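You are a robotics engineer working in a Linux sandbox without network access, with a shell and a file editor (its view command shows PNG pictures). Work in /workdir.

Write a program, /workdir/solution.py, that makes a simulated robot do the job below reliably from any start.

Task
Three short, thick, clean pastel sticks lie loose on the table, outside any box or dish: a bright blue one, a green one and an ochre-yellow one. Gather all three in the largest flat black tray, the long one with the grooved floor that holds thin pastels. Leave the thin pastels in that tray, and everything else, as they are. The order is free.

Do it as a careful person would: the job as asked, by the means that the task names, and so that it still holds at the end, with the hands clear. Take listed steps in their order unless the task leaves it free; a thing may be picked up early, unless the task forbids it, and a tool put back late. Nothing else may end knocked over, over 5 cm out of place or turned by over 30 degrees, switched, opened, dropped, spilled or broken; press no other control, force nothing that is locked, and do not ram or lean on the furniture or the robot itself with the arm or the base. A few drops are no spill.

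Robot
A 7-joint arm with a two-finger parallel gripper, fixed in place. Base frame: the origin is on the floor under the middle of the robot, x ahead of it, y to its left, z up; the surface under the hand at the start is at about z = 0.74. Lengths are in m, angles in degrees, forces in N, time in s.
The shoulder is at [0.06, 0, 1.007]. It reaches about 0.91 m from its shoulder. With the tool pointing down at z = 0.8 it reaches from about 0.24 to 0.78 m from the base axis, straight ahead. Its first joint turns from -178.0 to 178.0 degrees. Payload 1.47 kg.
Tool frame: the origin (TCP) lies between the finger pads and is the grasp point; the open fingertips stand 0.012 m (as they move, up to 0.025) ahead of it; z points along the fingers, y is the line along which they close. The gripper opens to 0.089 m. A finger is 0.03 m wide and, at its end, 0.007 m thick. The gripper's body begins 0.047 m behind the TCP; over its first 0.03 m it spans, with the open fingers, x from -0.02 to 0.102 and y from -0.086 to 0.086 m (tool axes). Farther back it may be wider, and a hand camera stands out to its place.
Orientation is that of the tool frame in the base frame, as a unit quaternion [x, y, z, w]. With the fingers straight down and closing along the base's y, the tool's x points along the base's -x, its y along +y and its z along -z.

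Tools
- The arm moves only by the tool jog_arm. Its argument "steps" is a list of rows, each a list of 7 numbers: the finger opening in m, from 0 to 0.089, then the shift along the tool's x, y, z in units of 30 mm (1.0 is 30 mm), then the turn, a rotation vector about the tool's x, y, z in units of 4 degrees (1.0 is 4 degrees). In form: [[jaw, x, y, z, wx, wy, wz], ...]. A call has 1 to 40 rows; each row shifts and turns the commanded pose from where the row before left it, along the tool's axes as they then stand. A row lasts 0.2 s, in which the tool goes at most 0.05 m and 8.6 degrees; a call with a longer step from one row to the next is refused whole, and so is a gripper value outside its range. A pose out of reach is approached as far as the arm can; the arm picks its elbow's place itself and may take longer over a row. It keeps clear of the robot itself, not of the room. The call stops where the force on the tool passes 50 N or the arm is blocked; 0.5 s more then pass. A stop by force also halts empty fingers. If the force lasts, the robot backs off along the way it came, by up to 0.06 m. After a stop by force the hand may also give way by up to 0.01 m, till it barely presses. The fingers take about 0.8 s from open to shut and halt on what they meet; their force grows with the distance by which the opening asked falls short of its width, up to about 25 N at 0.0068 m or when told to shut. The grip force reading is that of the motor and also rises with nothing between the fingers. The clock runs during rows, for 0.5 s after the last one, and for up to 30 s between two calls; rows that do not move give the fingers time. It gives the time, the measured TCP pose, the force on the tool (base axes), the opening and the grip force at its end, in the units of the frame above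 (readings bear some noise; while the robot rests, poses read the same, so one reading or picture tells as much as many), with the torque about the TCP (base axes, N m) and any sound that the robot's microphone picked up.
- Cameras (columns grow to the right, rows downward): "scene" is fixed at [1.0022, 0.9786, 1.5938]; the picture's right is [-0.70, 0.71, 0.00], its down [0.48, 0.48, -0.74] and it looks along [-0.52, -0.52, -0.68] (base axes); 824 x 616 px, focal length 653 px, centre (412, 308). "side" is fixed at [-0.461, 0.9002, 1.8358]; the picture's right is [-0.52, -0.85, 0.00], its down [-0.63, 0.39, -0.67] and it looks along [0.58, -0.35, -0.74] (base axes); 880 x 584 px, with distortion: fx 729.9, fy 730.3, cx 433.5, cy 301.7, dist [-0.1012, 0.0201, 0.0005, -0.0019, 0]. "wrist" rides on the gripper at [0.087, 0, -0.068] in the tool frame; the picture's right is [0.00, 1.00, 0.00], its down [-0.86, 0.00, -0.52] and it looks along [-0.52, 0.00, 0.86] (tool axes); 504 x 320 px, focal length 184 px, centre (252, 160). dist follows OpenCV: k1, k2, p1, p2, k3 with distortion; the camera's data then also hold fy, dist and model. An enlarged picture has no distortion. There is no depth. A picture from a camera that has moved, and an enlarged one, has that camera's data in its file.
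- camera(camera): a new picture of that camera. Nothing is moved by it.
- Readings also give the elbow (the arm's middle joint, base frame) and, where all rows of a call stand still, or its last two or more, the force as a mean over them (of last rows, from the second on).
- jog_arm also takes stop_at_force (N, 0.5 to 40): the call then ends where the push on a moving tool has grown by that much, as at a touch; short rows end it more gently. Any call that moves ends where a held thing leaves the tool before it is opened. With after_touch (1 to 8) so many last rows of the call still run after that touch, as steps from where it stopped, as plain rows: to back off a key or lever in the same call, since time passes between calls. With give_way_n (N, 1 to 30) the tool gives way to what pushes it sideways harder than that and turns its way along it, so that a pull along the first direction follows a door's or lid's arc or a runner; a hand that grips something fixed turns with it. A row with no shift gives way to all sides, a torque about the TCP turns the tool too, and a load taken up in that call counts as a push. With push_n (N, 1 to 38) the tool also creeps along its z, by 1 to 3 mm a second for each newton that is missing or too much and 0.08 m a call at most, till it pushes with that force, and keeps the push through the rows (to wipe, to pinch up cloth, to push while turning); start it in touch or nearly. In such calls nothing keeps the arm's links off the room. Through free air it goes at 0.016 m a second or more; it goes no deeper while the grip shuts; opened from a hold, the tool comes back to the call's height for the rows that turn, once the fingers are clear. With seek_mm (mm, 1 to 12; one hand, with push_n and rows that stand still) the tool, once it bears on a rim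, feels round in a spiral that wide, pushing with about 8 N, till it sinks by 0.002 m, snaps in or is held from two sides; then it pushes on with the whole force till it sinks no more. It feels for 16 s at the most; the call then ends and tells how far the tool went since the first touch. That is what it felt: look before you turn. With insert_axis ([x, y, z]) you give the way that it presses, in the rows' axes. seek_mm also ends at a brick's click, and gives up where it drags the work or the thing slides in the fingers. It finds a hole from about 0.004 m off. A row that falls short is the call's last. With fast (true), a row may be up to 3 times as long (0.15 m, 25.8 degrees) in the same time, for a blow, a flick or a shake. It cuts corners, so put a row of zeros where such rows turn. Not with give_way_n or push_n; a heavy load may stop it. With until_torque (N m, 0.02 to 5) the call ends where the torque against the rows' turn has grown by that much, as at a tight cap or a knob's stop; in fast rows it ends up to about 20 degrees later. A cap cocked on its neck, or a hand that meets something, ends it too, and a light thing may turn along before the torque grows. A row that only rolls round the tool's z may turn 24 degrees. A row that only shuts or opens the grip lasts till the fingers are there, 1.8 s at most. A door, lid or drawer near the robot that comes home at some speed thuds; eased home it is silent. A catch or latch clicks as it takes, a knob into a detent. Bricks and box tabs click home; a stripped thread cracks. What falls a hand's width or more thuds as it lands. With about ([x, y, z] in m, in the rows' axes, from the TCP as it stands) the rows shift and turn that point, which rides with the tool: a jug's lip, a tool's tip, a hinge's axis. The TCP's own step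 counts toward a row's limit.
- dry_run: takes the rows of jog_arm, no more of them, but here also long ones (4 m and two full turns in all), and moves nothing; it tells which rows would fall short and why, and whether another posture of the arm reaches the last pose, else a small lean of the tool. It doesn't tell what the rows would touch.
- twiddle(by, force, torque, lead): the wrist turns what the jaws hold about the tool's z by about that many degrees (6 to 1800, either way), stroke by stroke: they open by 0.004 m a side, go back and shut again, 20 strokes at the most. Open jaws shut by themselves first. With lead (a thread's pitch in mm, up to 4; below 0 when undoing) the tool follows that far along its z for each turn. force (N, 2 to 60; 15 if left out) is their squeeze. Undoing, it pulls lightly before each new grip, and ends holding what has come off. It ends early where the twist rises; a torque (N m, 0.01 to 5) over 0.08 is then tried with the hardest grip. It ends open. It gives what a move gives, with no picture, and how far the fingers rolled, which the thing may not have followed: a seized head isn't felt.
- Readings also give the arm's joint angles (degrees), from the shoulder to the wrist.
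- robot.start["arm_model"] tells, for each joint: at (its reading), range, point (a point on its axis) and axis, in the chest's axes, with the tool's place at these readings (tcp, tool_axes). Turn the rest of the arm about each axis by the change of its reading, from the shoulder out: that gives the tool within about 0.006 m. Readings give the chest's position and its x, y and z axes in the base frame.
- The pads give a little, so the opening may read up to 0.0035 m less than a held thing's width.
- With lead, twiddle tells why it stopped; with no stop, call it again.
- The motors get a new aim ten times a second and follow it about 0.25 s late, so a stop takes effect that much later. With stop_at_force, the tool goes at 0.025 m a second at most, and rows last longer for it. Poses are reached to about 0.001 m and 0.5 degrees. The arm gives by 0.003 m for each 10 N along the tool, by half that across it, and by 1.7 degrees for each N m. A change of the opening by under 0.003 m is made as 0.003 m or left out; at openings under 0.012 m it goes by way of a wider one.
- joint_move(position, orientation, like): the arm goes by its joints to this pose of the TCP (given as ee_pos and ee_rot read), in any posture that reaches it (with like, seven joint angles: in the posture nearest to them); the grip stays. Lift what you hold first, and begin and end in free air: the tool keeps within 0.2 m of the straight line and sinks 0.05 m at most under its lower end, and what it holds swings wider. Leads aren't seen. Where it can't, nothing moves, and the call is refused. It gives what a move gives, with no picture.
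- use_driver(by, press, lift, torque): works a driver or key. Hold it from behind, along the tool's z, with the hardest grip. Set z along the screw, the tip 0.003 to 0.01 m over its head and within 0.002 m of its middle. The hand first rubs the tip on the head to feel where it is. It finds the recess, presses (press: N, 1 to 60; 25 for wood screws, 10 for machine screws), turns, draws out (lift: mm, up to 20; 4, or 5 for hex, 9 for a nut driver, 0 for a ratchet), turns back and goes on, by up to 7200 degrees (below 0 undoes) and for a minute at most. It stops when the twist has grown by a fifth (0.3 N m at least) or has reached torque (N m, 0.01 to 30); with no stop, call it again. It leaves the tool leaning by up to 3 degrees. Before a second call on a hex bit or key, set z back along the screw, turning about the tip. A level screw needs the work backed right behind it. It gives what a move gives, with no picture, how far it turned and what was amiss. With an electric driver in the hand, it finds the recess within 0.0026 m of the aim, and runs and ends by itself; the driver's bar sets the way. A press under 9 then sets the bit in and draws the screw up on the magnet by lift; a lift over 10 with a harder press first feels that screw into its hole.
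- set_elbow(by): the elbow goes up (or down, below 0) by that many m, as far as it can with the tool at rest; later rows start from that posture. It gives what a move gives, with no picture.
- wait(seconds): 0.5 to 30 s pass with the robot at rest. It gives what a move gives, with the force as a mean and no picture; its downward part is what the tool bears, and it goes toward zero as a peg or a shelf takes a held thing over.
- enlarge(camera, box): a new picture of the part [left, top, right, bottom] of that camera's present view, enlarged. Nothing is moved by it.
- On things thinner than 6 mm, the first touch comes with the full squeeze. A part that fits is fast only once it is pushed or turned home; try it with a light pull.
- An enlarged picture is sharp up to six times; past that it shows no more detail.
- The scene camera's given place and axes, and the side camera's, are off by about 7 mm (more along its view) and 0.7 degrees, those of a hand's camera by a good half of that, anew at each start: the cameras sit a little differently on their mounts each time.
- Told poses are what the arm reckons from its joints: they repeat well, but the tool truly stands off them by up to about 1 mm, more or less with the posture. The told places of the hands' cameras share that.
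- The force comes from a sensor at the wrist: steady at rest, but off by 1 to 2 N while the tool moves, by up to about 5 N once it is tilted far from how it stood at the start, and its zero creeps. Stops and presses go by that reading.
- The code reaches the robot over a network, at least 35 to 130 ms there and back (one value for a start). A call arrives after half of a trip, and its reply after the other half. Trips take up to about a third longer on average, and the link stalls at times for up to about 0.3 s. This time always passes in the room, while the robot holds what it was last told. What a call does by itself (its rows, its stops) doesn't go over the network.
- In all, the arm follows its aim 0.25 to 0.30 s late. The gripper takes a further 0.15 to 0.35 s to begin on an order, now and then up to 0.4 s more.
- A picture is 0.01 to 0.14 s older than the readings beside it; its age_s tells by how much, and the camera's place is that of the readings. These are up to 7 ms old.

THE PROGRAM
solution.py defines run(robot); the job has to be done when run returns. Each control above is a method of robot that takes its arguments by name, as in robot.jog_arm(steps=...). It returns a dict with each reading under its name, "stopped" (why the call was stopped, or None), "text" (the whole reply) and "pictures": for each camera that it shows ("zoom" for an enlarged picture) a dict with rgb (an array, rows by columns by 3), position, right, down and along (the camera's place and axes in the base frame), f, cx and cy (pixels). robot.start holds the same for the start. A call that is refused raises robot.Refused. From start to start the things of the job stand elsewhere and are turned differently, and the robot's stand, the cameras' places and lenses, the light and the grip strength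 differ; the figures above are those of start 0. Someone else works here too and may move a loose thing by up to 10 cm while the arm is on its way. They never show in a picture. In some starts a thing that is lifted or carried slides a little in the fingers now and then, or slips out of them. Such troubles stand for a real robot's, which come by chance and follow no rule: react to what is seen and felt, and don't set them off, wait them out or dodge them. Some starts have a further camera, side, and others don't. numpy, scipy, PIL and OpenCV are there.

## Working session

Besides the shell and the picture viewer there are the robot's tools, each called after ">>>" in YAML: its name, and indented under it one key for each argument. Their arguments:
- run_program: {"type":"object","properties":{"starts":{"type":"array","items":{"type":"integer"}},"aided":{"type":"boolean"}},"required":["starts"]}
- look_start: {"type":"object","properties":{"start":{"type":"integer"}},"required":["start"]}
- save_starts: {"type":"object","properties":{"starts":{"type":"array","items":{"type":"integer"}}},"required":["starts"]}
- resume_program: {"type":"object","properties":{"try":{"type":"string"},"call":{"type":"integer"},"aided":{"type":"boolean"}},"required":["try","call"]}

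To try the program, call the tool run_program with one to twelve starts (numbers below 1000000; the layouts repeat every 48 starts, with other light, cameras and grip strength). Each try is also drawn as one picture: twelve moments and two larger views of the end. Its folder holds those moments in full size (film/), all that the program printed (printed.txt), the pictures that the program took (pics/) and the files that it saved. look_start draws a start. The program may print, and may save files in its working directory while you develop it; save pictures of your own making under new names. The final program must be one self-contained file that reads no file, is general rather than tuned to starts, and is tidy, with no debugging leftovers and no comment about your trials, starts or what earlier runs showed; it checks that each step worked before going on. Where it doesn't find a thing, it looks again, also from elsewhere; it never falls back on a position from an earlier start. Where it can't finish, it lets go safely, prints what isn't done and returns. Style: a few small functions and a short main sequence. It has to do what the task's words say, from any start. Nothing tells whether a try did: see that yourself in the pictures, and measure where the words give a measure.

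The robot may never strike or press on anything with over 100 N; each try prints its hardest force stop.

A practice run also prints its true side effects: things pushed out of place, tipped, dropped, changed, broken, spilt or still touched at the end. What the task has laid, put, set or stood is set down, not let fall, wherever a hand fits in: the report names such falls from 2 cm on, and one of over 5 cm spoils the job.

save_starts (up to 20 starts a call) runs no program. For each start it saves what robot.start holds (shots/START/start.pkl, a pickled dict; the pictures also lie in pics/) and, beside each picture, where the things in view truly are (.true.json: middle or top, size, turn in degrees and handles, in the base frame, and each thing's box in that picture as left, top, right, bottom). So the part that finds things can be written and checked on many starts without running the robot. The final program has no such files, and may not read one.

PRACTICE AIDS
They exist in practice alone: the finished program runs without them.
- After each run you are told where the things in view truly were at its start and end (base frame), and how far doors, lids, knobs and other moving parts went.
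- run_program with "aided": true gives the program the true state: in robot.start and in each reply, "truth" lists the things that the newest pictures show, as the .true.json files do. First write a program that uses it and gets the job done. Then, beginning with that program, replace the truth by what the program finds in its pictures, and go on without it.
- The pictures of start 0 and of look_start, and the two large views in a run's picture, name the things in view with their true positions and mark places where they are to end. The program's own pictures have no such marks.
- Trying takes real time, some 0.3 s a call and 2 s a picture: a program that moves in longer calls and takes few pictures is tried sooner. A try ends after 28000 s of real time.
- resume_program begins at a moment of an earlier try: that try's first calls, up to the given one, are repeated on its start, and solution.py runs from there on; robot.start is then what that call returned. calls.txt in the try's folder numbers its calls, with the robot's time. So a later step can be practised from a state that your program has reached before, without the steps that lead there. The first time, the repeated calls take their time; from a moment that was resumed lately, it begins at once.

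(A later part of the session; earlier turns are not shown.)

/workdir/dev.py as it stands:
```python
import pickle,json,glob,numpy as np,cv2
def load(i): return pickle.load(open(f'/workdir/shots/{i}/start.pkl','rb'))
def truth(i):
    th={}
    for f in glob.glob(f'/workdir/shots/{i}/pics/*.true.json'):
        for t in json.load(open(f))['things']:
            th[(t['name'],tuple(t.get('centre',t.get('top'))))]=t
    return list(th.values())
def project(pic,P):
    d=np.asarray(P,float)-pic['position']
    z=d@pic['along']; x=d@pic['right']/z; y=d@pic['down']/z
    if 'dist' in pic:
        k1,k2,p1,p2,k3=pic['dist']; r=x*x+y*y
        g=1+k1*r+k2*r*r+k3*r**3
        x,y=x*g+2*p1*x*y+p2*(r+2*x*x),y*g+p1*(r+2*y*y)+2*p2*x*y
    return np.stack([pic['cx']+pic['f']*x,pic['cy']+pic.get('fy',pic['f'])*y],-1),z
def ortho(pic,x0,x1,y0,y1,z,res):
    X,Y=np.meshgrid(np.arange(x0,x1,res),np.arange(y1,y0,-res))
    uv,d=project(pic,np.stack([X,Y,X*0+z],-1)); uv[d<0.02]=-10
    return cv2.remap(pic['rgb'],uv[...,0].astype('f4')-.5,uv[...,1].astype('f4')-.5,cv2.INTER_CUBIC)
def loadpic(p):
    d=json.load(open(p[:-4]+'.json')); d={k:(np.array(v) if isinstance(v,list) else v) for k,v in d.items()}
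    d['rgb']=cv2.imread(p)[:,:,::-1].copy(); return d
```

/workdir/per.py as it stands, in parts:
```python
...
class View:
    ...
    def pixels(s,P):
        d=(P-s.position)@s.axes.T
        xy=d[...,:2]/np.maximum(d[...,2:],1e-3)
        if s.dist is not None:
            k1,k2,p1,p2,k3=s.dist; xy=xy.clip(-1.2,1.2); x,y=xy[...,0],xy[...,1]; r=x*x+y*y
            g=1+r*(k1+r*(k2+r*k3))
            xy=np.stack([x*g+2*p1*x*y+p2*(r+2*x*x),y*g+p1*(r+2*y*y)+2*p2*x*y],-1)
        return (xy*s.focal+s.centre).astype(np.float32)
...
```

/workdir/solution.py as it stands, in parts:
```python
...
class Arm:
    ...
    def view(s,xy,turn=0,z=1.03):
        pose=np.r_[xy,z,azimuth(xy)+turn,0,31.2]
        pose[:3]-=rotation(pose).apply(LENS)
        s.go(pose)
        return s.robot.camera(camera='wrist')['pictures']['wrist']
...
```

```bash
cd /workdir; cat >> per.py <<'E'
SHOULDER=np.array([0.06,0,1.007])
COLOURS={'blue':(198,228,0.38),'green':(115,160,0.28),'ochre':(31,54,0.55)}
class Plan:
    def __init__(s,middle,half,cell):
        s.cell=cell; s.corner=np.asarray(middle[:2])-half; n=int(2*half/cell)+1
        s.xy=s.corner+cell*np.stack(np.meshgrid(np.arange(n),np.arange(n),indexing='ij'),-1)
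    def picture(s,view,z):
        uv=view.pixels(np.dstack([s.xy,np.full(s.xy.shape[:2],z)]))
        return cv2.remap(view.rgb,uv,None,cv2.INTER_LINEAR), cv2.remap(np.ones(view.rgb.shape[:2],'u1'),uv,None,cv2.INTER_NEAREST)>0
def hsv(rgb): return cv2.split(cv2.cvtColor(cv2.GaussianBlur(rgb.astype('f4')/255,(0,0),0.8),cv2.COLOR_RGB2HSV))
def stick_candidates(view,plan,colour,pre=None):
    rgb,seen=pre or plan.picture(view,0.747); hue,sat,val=hsv(rgb); lo,hi,ms=COLOURS[colour]
    mask=(hue>lo)&(hue<hi)&(sat>ms)&(val>0.15)
    k=int(0.005/plan.cell)|1
    mask=cv2.morphologyEx(mask.astype('u1'),cv2.MORPH_OPEN,np.ones((k,k),'u1'))
    table=(sat<0.42)&(((hue>15)&(hue<70)&(val>0.18))|((sat<0.15)&(val>0.6)))
    L,n=ndi.label(mask); out=[]; pad=int(0.02/plan.cell)
    for k,sl in enumerate(ndi.find_objects(L),1):
        sl=tuple(slice(max(0,a.start-pad),a.stop+pad) for a in sl); blob=L[sl]==k
        area=blob.sum()*plan.cell**2
        if not 2e-4<area<18e-4: continue
        pts=plan.xy[sl][blob]; w,V=np.linalg.eigh(np.cov(pts.T)); width,length=np.sqrt(12*w)
        d=ndi.distance_transform_edt(~blob)*plan.cell; ring=(d>0.004)&(d<0.018)&seen[sl]
        loose=table[sl][ring].mean()
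        if not(0.024<length<0.07 and 0.008<width<0.036): continue
        out.append(dict(xy=pts.mean(0),yaw=np.degrees(np.arctan2(V[1,1],V[0,1])),length=length,width=width,loose=loose,sat=np.percentile(sat[sl][blob],70),val=np.percentile(val[sl][blob],70),hue=np.median(hue[sl][blob]),fill=area/(width*length)))
    return out
E
cat > t4.py <<'E'
from per import *
from dev import load,truth
np.set_printoptions(suppress=True,precision=2,linewidth=200)
G={c:[] for c in COLOURS}; B={c:[] for c in COLOURS}
plan=Plan(SHOULDER,1.0,0.002)
for i in range(36):
    s=load(i); T=np.array([t['centre'][:2] for t in truth(i) if 'half' in t['name']])
    for cam in('scene','side'):
        v=View(s['pictures'][cam]); pre=plan.picture(v,0.747)
        for c in COLOURS:
            C=[q for q in stick_candidates(v,plan,c,pre) if np.linalg.norm(q['xy']-SHOULDER[:2])<0.98]; hit=0
            for q in C:
                e=np.linalg.norm(T-q['xy'],axis=1).min(); f=[q['length']*1e3,q['width']*1e3,q['loose'],q['sat'],q['val'],q['hue'],q['fill'],e*1e3]
                if e<0.06 and q['loose']>0.3: G[c].append(f); hit+=1
                elif q['loose']>0.4: B[c].append(f+[i,*q['xy']])
            if hit!=1: print(i,cam,c,'hits',hit)
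for c in COLOURS:
    print(c); print(np.percentile(G[c],[0,3,50,97,100],axis=0)); print(' false',len(B[c])); 
    if B[c]: print(np.array(sorted(B[c],key=lambda r:-r[2]))[:10])
E
python3 t4.py
```

```text
12 side ochre hits 0
17 side ochre hits 0
blue
[[ 29.76  10.84   0.76   0.54   0.53 210.13   1.02   0.84]
 [ 32.71  12.21   0.79   0.57   0.66 211.71   1.02   1.91]
 [ 36.8   16.28   1.     0.63   0.89 214.68   1.03  10.12]
 [ 43.42  24.14   1.     0.68   0.98 216.58   1.04  26.19]
 [ 44.5   27.42   1.     0.7    0.99 217.53   1.04  30.6 ]]
 false 30
[[ 61.85  28.21   0.91   0.44   0.88 214.1    0.29 188.04  25.     0.41   0.75]
 [ 62.4   27.6    0.9    0.46   0.91 215.12   0.32 221.07  13.     0.35   0.75]
 [ 65.96  30.61   0.9    0.46   0.9  214.19   0.3  272.2    6.     0.77  -0.36]
 [ 62.39  27.63   0.9    0.46   0.91 214.41   0.32 161.82  20.     0.76  -0.37]
 [ 65.33  28.88   0.9    0.45   0.87 214.72   0.31 278.68   9.     0.36   0.76]
 [ 60.55  29.24   0.9    0.45   0.9  214.14   0.29 282.    18.     0.36   0.75]
 [ 61.65  29.2    0.9    0.45   0.81 214.23   0.3  270.92  23.     0.36   0.75]
 [ 64.65  30.96   0.89   0.46   0.89 215.38   0.29 277.17   1.     0.74  -0.36]
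 [ 63.85  27.41   0.89   0.46   0.88 215.63   0.39 179.33  28.     0.35   0.74]
 [ 65.92  30.37   0.89   0.47   0.97 213.25   0.32 231.61  30.     0.36   0.76]]
green
[[ 32.04  10.9    0.78   0.44   0.53 127.6    0.98   0.75]
 [ 32.91  11.9    0.81   0.46   0.55 129.72   1.     2.22]
 [ 36.53  15.38   0.99   0.5    0.66 135.19   1.03  11.54]
 [ 43.76  20.03   1.     0.55   0.77 141.18   1.04  30.6 ]
 [ 44.44  26.23   1.     0.6    0.77 142.69   1.04  45.15]]
 false 0
ochre
[[32.98  9.84  0.76  0.62  0.51 34.1   0.85  0.69]
 [34.51 12.06  0.92  0.66  0.72 35.84  0.98  2.25]
 [38.12 16.18  1.    0.73  0.92 38.13  1.03 10.78]
 [44.38 23.2   1.    0.84  0.99 42.57  1.04 28.49]
 [46.75 27.62  1.    0.89  0.99 43.35  1.04 38.15]]
 false 35
[[  33.04   23.75    1.      0.72    0.99   34.21    0.81  287.63    5.      0.35    0.7 ]
 [  60.42   18.23    0.98    0.63    0.36   34.17    0.88 1148.5     0.      0.04   -0.49]
 [  69.49   17.12    0.98    0.61    0.34   35.89    0.73 1037.3    34.     -0.38   -0.19]
 [  58.63   15.21    0.97    0.63    0.33   35.04    0.79  882.61   34.     -0.23   -0.16]
 [  68.96   19.01    0.93    0.63    0.37   34.37    0.9  1315.7     0.      0.1    -0.66]
 [  50.16    9.64    0.9     0.62    0.3    37.6     0.92  722.54   31.     -0.14   -0.16]
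 [  37.71   12.83    0.9     0.64    0.28   36.61    0.97  351.65   31.      0.23   -0.16]
 [  39.19   12.1     0.89    0.62    0.33   36.41    0.69  610.37   25.      0.25   -0.  ]
 [  32.03   10.92    0.87    0.62    0.39   32.1     1.03 1303.54    3.     -0.66   -0.14]
 [  35.76   10.56    0.86    0.61    0.34   35.97    0.97  768.23   34.     -0.12   -0.14]]
```

```bash
cd /workdir; cat >> per.py <<'E'
def grooves(rgb,cell,pitch=0.0114):
    """Per direction, how much of the fine detail is ripple at the grooves' pitch."""
    g=np.log(rgb.min(2).astype('f4')+12)
    s=pitch/cell
    fine=g-cv2.GaussianBlur(g,(0,0),0.5*s)
    fine=np.clip(fine,-0.25,0.25)
    norm=np.sqrt(cv2.GaussianBlur(fine*fine,(0,0),1.3*s)+0.02**2)
    i,j=np.indices(g.shape,dtype='f4'); out=[]
    A=np.arange(0,180,7.5)
    for a in np.radians(A):
        ph=(2*np.pi/s*(-np.sin(a)*i+np.cos(a)*j)).astype('f4')
        out.append(np.hypot(*[cv2.GaussianBlur(fine*f(ph),(0,0),1.3*s) for f in(np.cos,np.sin)])/norm)
    return A,np.array(out)
E
cat > t5.py <<'E'
from per import *
from dev import load,truth
import time
ims=[]
for i,cam in ((0,'scene'),(5,'scene'),(10,'scene'),(33,'scene'),(27,'scene'),(17,'side'),(35,'side'),(22,'scene')):
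    s=load(i); T=[t for t in truth(i) if 'slotted' in t['name']][0]
    plan=Plan(np.array(T['top'])*0.8,0.45,0.002)
    v=View(s['pictures'][cam]); rgb,seen=plan.picture(v,0.752)
    t=time.time(); A,G=grooves(rgb,0.002); 
    g=G.max(0); dark=cv2.GaussianBlur((rgb.min(2)<75).astype('f4'),(0,0),5)
    ims.append(np.vstack([rgb[...,::-1],cv2.applyColorMap((np.clip(g*dark/0.7,0,1)*255).astype('u1'),cv2.COLORMAP_TURBO)]))
print(time.time()-t)
a=np.vstack([np.hstack(ims[:4]),np.hstack(ims[4:])]); cv2.imwrite('view/a.png',cv2.resize(a,None,fx=.75,fy=.75,interpolation=cv2.INTER_AREA))
E
python3 t5.py
```

```text
0.20607972145080566
```

View /workdir/view/a.png

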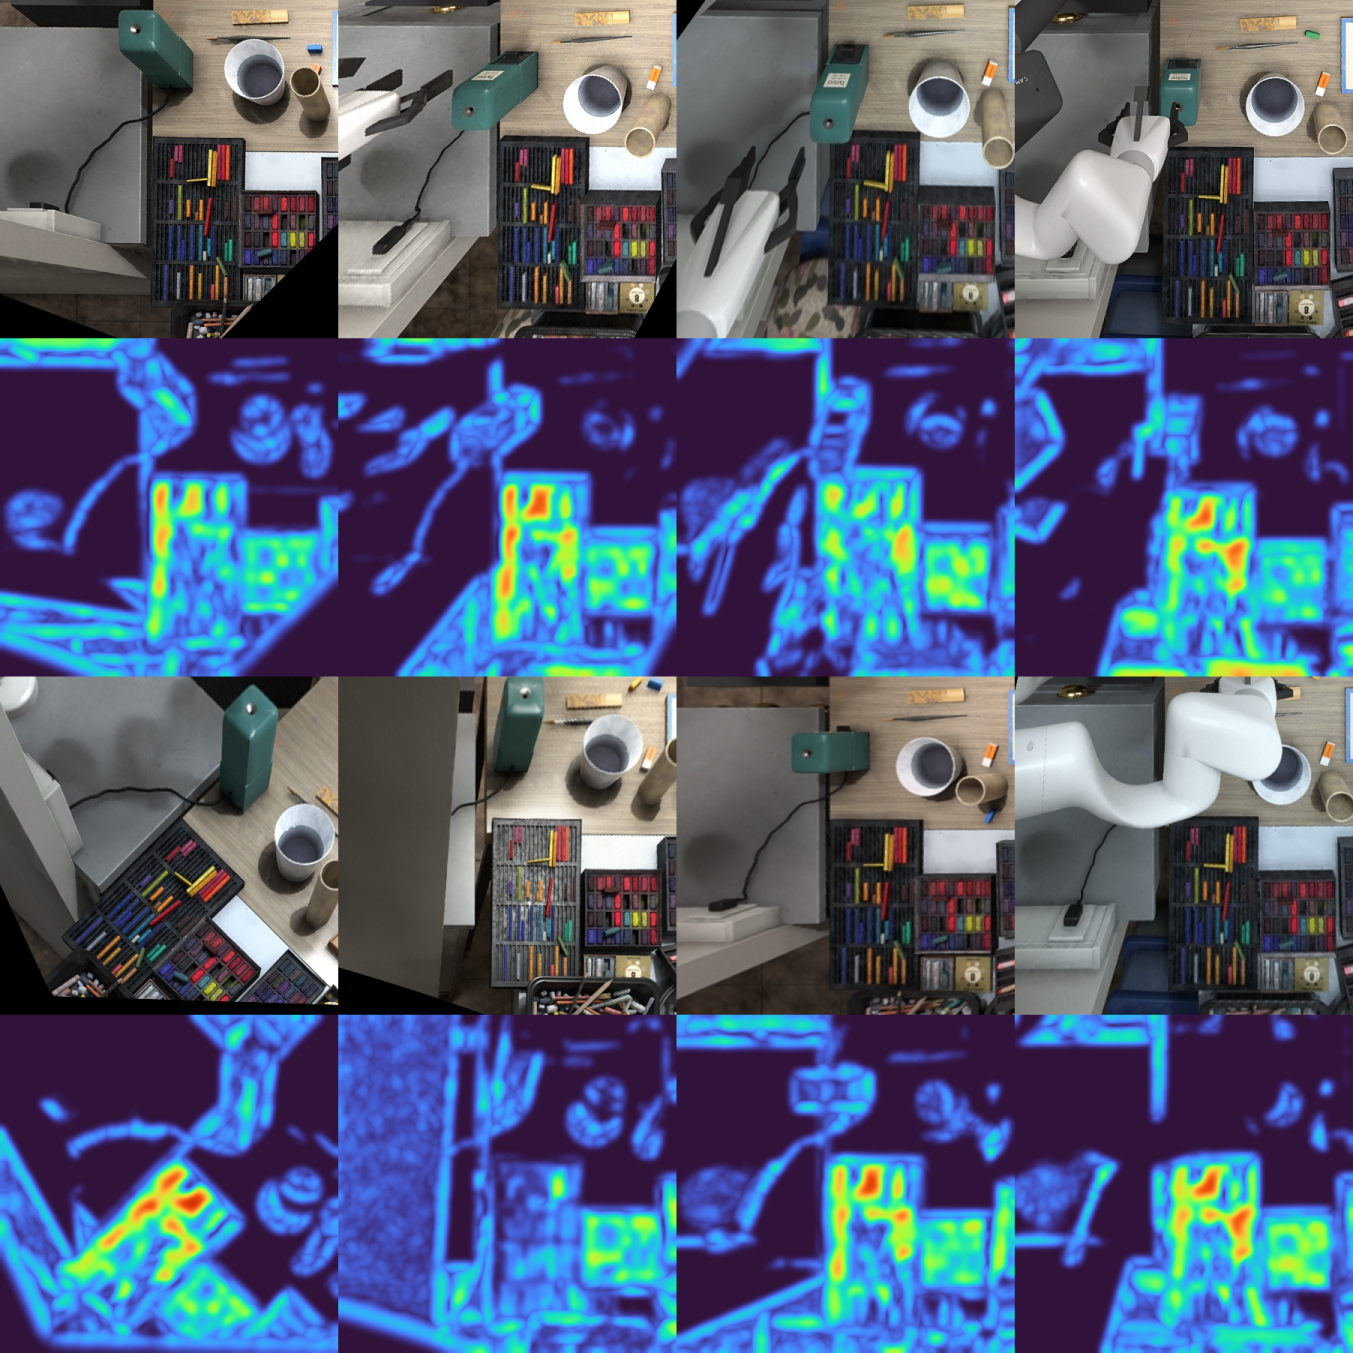

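```bash
cd /workdir; cat >> per.py <<'E'
TRAY=np.array([0.444,0.23]); PITCH=0.0114
def fit_tray(rgb,seen,plan,angles):
    n=len(rgb); L,W=(TRAY/plan.cell).round().astype(int); s=PITCH/plan.cell
    blur=lambda a,k:cv2.GaussianBlur(a,(0,0),k)
    g=np.log(rgb.min(2).astype('f4')+12)
    fine=np.clip(g-blur(g,0.5*s),-0.25,0.25)
    inner=cv2.erode(seen.astype('u1'),np.ones((7,7),'u1'))
    dark=blur((rgb.min(2)<110).astype('f4'),s)
    fine=fine/np.sqrt(blur(fine*fine,1.3*s)+0.03**2)*inner*dark
    layers=np.dstack([fine,blur(g,0.0015/plan.cell),inner]).astype('f4')
    phase=(2*np.pi/s*np.arange(n)).astype('f4'); best=(-1,); k=int(round(0.004/plan.cell))
    for a in angles:
        M=cv2.getRotationMatrix2D(((n-1)/2,(n-1)/2),-a,1)
        f,g,ok=cv2.split(cv2.warpAffine(layers,M,(n,n)))
        ripple=sum(cv2.blur(f*w(phase),(int(3*s),int(3*s)))**2 for w in (np.cos,np.sin))
        rs=cv2.blur(ripple,(W,L),borderType=cv2.BORDER_CONSTANT); es=0
        for axis,half,box in ((0,L//2,(W,1)),(1,W//2,(1,L))):
            step=cv2.blur(np.clip(np.roll(g,-k,axis)-np.roll(g,k,axis),-0.6,0.6)*ok,box,borderType=cv2.BORDER_CONSTANT)
            es=es+np.roll(step,-half,axis)-np.roll(step,half,axis)
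        score=rs+EW*es
        i,j=np.unravel_index(score.argmax(),score.shape)
        if score[i,j]>best[0]:
            c=cv2.invertAffineTransform(M)@[j,i,1]
            best=(score[i,j],plan.corner+c[::-1]*plan.cell,a,rs[i,j],es[i,j])
    return best
EW=0.06
E
cat > t6.py <<'E'
from per import *
from dev import load,truth
import time,sys
from multiprocessing import Pool
cv2.setNumThreads(1)
def job(a):
    i,cam=a
    s=load(i); T=[t for t in truth(i) if 'slotted' in t['name']][0]
    plan=Plan(SHOULDER,1.05,0.0025)
    v=View(s['pictures'][cam]); rgb,seen=plan.picture(v,0.752)
    t=time.time(); b=fit_tray(rgb,seen,plan,np.arange(0,180,3))
    return i,cam,round(float(b[0]),3),round(float(np.linalg.norm(b[1]-T['top'][:2])*1000)),round((b[2]-T['yaw'])%180-90),round(float(b[3]),3),round(float(b[4]),2),round(time.time()-t,1)
with Pool(2) as p: R=p.map(job,[(i,c) for i in range(36) for c in('scene','side')])
R.sort(key=lambda r:r[2])
for r in R[:8]: print(r)
print('bad'); 
for r in R:
    if r[3]>35 or abs(r[4])>3: print(r)
print(np.median([r[2:] for r in R],0))
E
python3 t6.py
```

```text
(17, 'scene', 0.104, 16, 1, 0.055, 0.81, 2.5)
(16, 'scene', 0.111, 14, 0, 0.064, 0.8, 2.4)
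(2, 'scene', 0.114, 44, 0, 0.045, 1.14, 2.2)
(26, 'side', 0.114, 20, 1, 0.04, 1.24, 2.6)
(5, 'side', 0.116, 27, 1, 0.054, 1.04, 2.6)
(20, 'side', 0.116, 24, 1, 0.053, 1.05, 2.6)
(31, 'scene', 0.118, 10, 1, 0.067, 0.85, 2.1)
(29, 'side', 0.119, 21, 1, 0.06, 0.99, 2.2)
bad
(2, 'scene', 0.114, 44, 0, 0.045, 1.14, 2.2)
(24, 'side', 0.122, 246, 1, 0.041, 1.34, 2.0)
(17, 'side', 0.135, 273, 1, 0.041, 1.56, 2.7)
(12, 'side', 0.138, 270, 1, 0.037, 1.69, 2.7)
(19, 'scene', 0.175, 47, 1, 0.096, 1.31, 2.7)
(4, 'scene', 0.177, 41, 0, 0.108, 1.14, 2.1)
(28, 'scene', 0.197, 38, 1, 0.118, 1.31, 2.1)
[ 0.1615 19.5     1.      0.0905  1.24    2.25  ]
```

```bash
cd /workdir; python3 - <<'E'
import re
s=open('per.py').read()
s=s[:s.index('def fit_tray')]
s+='''
def fit_tray(rgb,seen,plan,angles):
    n=len(rgb); L,W=(TRAY/plan.cell).round().astype(int); s=PITCH/plan.cell
    blur=lambda a,k:cv2.GaussianBlur(a,(0,0),k)
    g=np.log(rgb.min(2).astype('f4')+12)
    fine=np.clip(g-blur(g,0.5*s),-0.25,0.25)
    inner=cv2.erode(seen.astype('u1'),np.ones((7,7),'u1'))
    fine=fine/np.sqrt(blur(fine*fine,1.3*s)+0.03**2)*inner
    chroma=np.ptp(rgb,axis=2).astype('f4')
    layers=np.dstack([fine,blur(g,0.0015/plan.cell),chroma,inner]).astype('f4')
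    phase=(2*np.pi/s*np.arange(n)).astype('f4'); best=(-1,); k=int(round(0.004/plan.cell))
    box=lambda a,size:cv2.blur(a,size,borderType=cv2.BORDER_CONSTANT)
    for a in angles:
        M=cv2.getRotationMatrix2D(((n-1)/2,(n-1)/2),-a,1)
        f,g,c,ok=cv2.split(cv2.warpAffine(layers,M,(n,n)))
        ripple=sum(cv2.blur(f*w(phase),(int(3*s),int(3*s)))**2 for w in (np.cos,np.sin))
        thin=cv2.morphologyEx(c,cv2.MORPH_TOPHAT,np.ones((1,int(s)|1),'u1'))
        thin=(cv2.erode(thin,np.ones((int(3*s),1),'u1'))>20).astype('f4')
        ts=box(thin,(W,L))
        rs=box(ripple,(W,L)); es=0
        for axis,half,size in ((0,L//2,(W,1)),(1,W//2,(1,L))):
            step=box(np.clip(np.roll(g,-k,axis)-np.roll(g,k,axis),-0.6,0.6)*ok,size)
            es=es+np.abs(np.roll(step,-half,axis))+np.abs(np.roll(step,half,axis))
        score=rs+EW*es+TW*ts
        i,j=np.unravel_index(score.argmax(),score.shape)
        if score[i,j]>best[0]:
            c=cv2.invertAffineTransform(M)@[j,i,1]
            best=(score[i,j],plan.corner+c[::-1]*plan.cell,a,rs[i,j],es[i,j],ts[i,j])
    return best
EW=0.05; TW=2
'''
open('per.py','w').write(s)
t=open('t6.py').read().replace("round(time.time()-t,1)","round(float(b[5]),3)")
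open('t6.py','w').write(t)
E
python3 t6.py
```

```text
(3, 'side', 0.158, 16, 1, 0.055, 1.22, 0.021)
(14, 'side', 0.178, 18, 1, 0.068, 0.92, 0.032)
(35, 'side', 0.195, 11, 1, 0.098, 1.31, 0.016)
(31, 'side', 0.196, 14, 1, 0.093, 1.39, 0.017)
(34, 'side', 0.221, 7, 1, 0.072, 1.4, 0.04)
(18, 'side', 0.222, 21, 1, 0.115, 1.45, 0.017)
(21, 'side', 0.227, 4, 1, 0.077, 1.25, 0.043)
(6, 'scene', 0.229, 24, 1, 0.073, 1.19, 0.048)
bad
[ 0.265  12.5     1.      0.0925  1.385   0.054 ]
```

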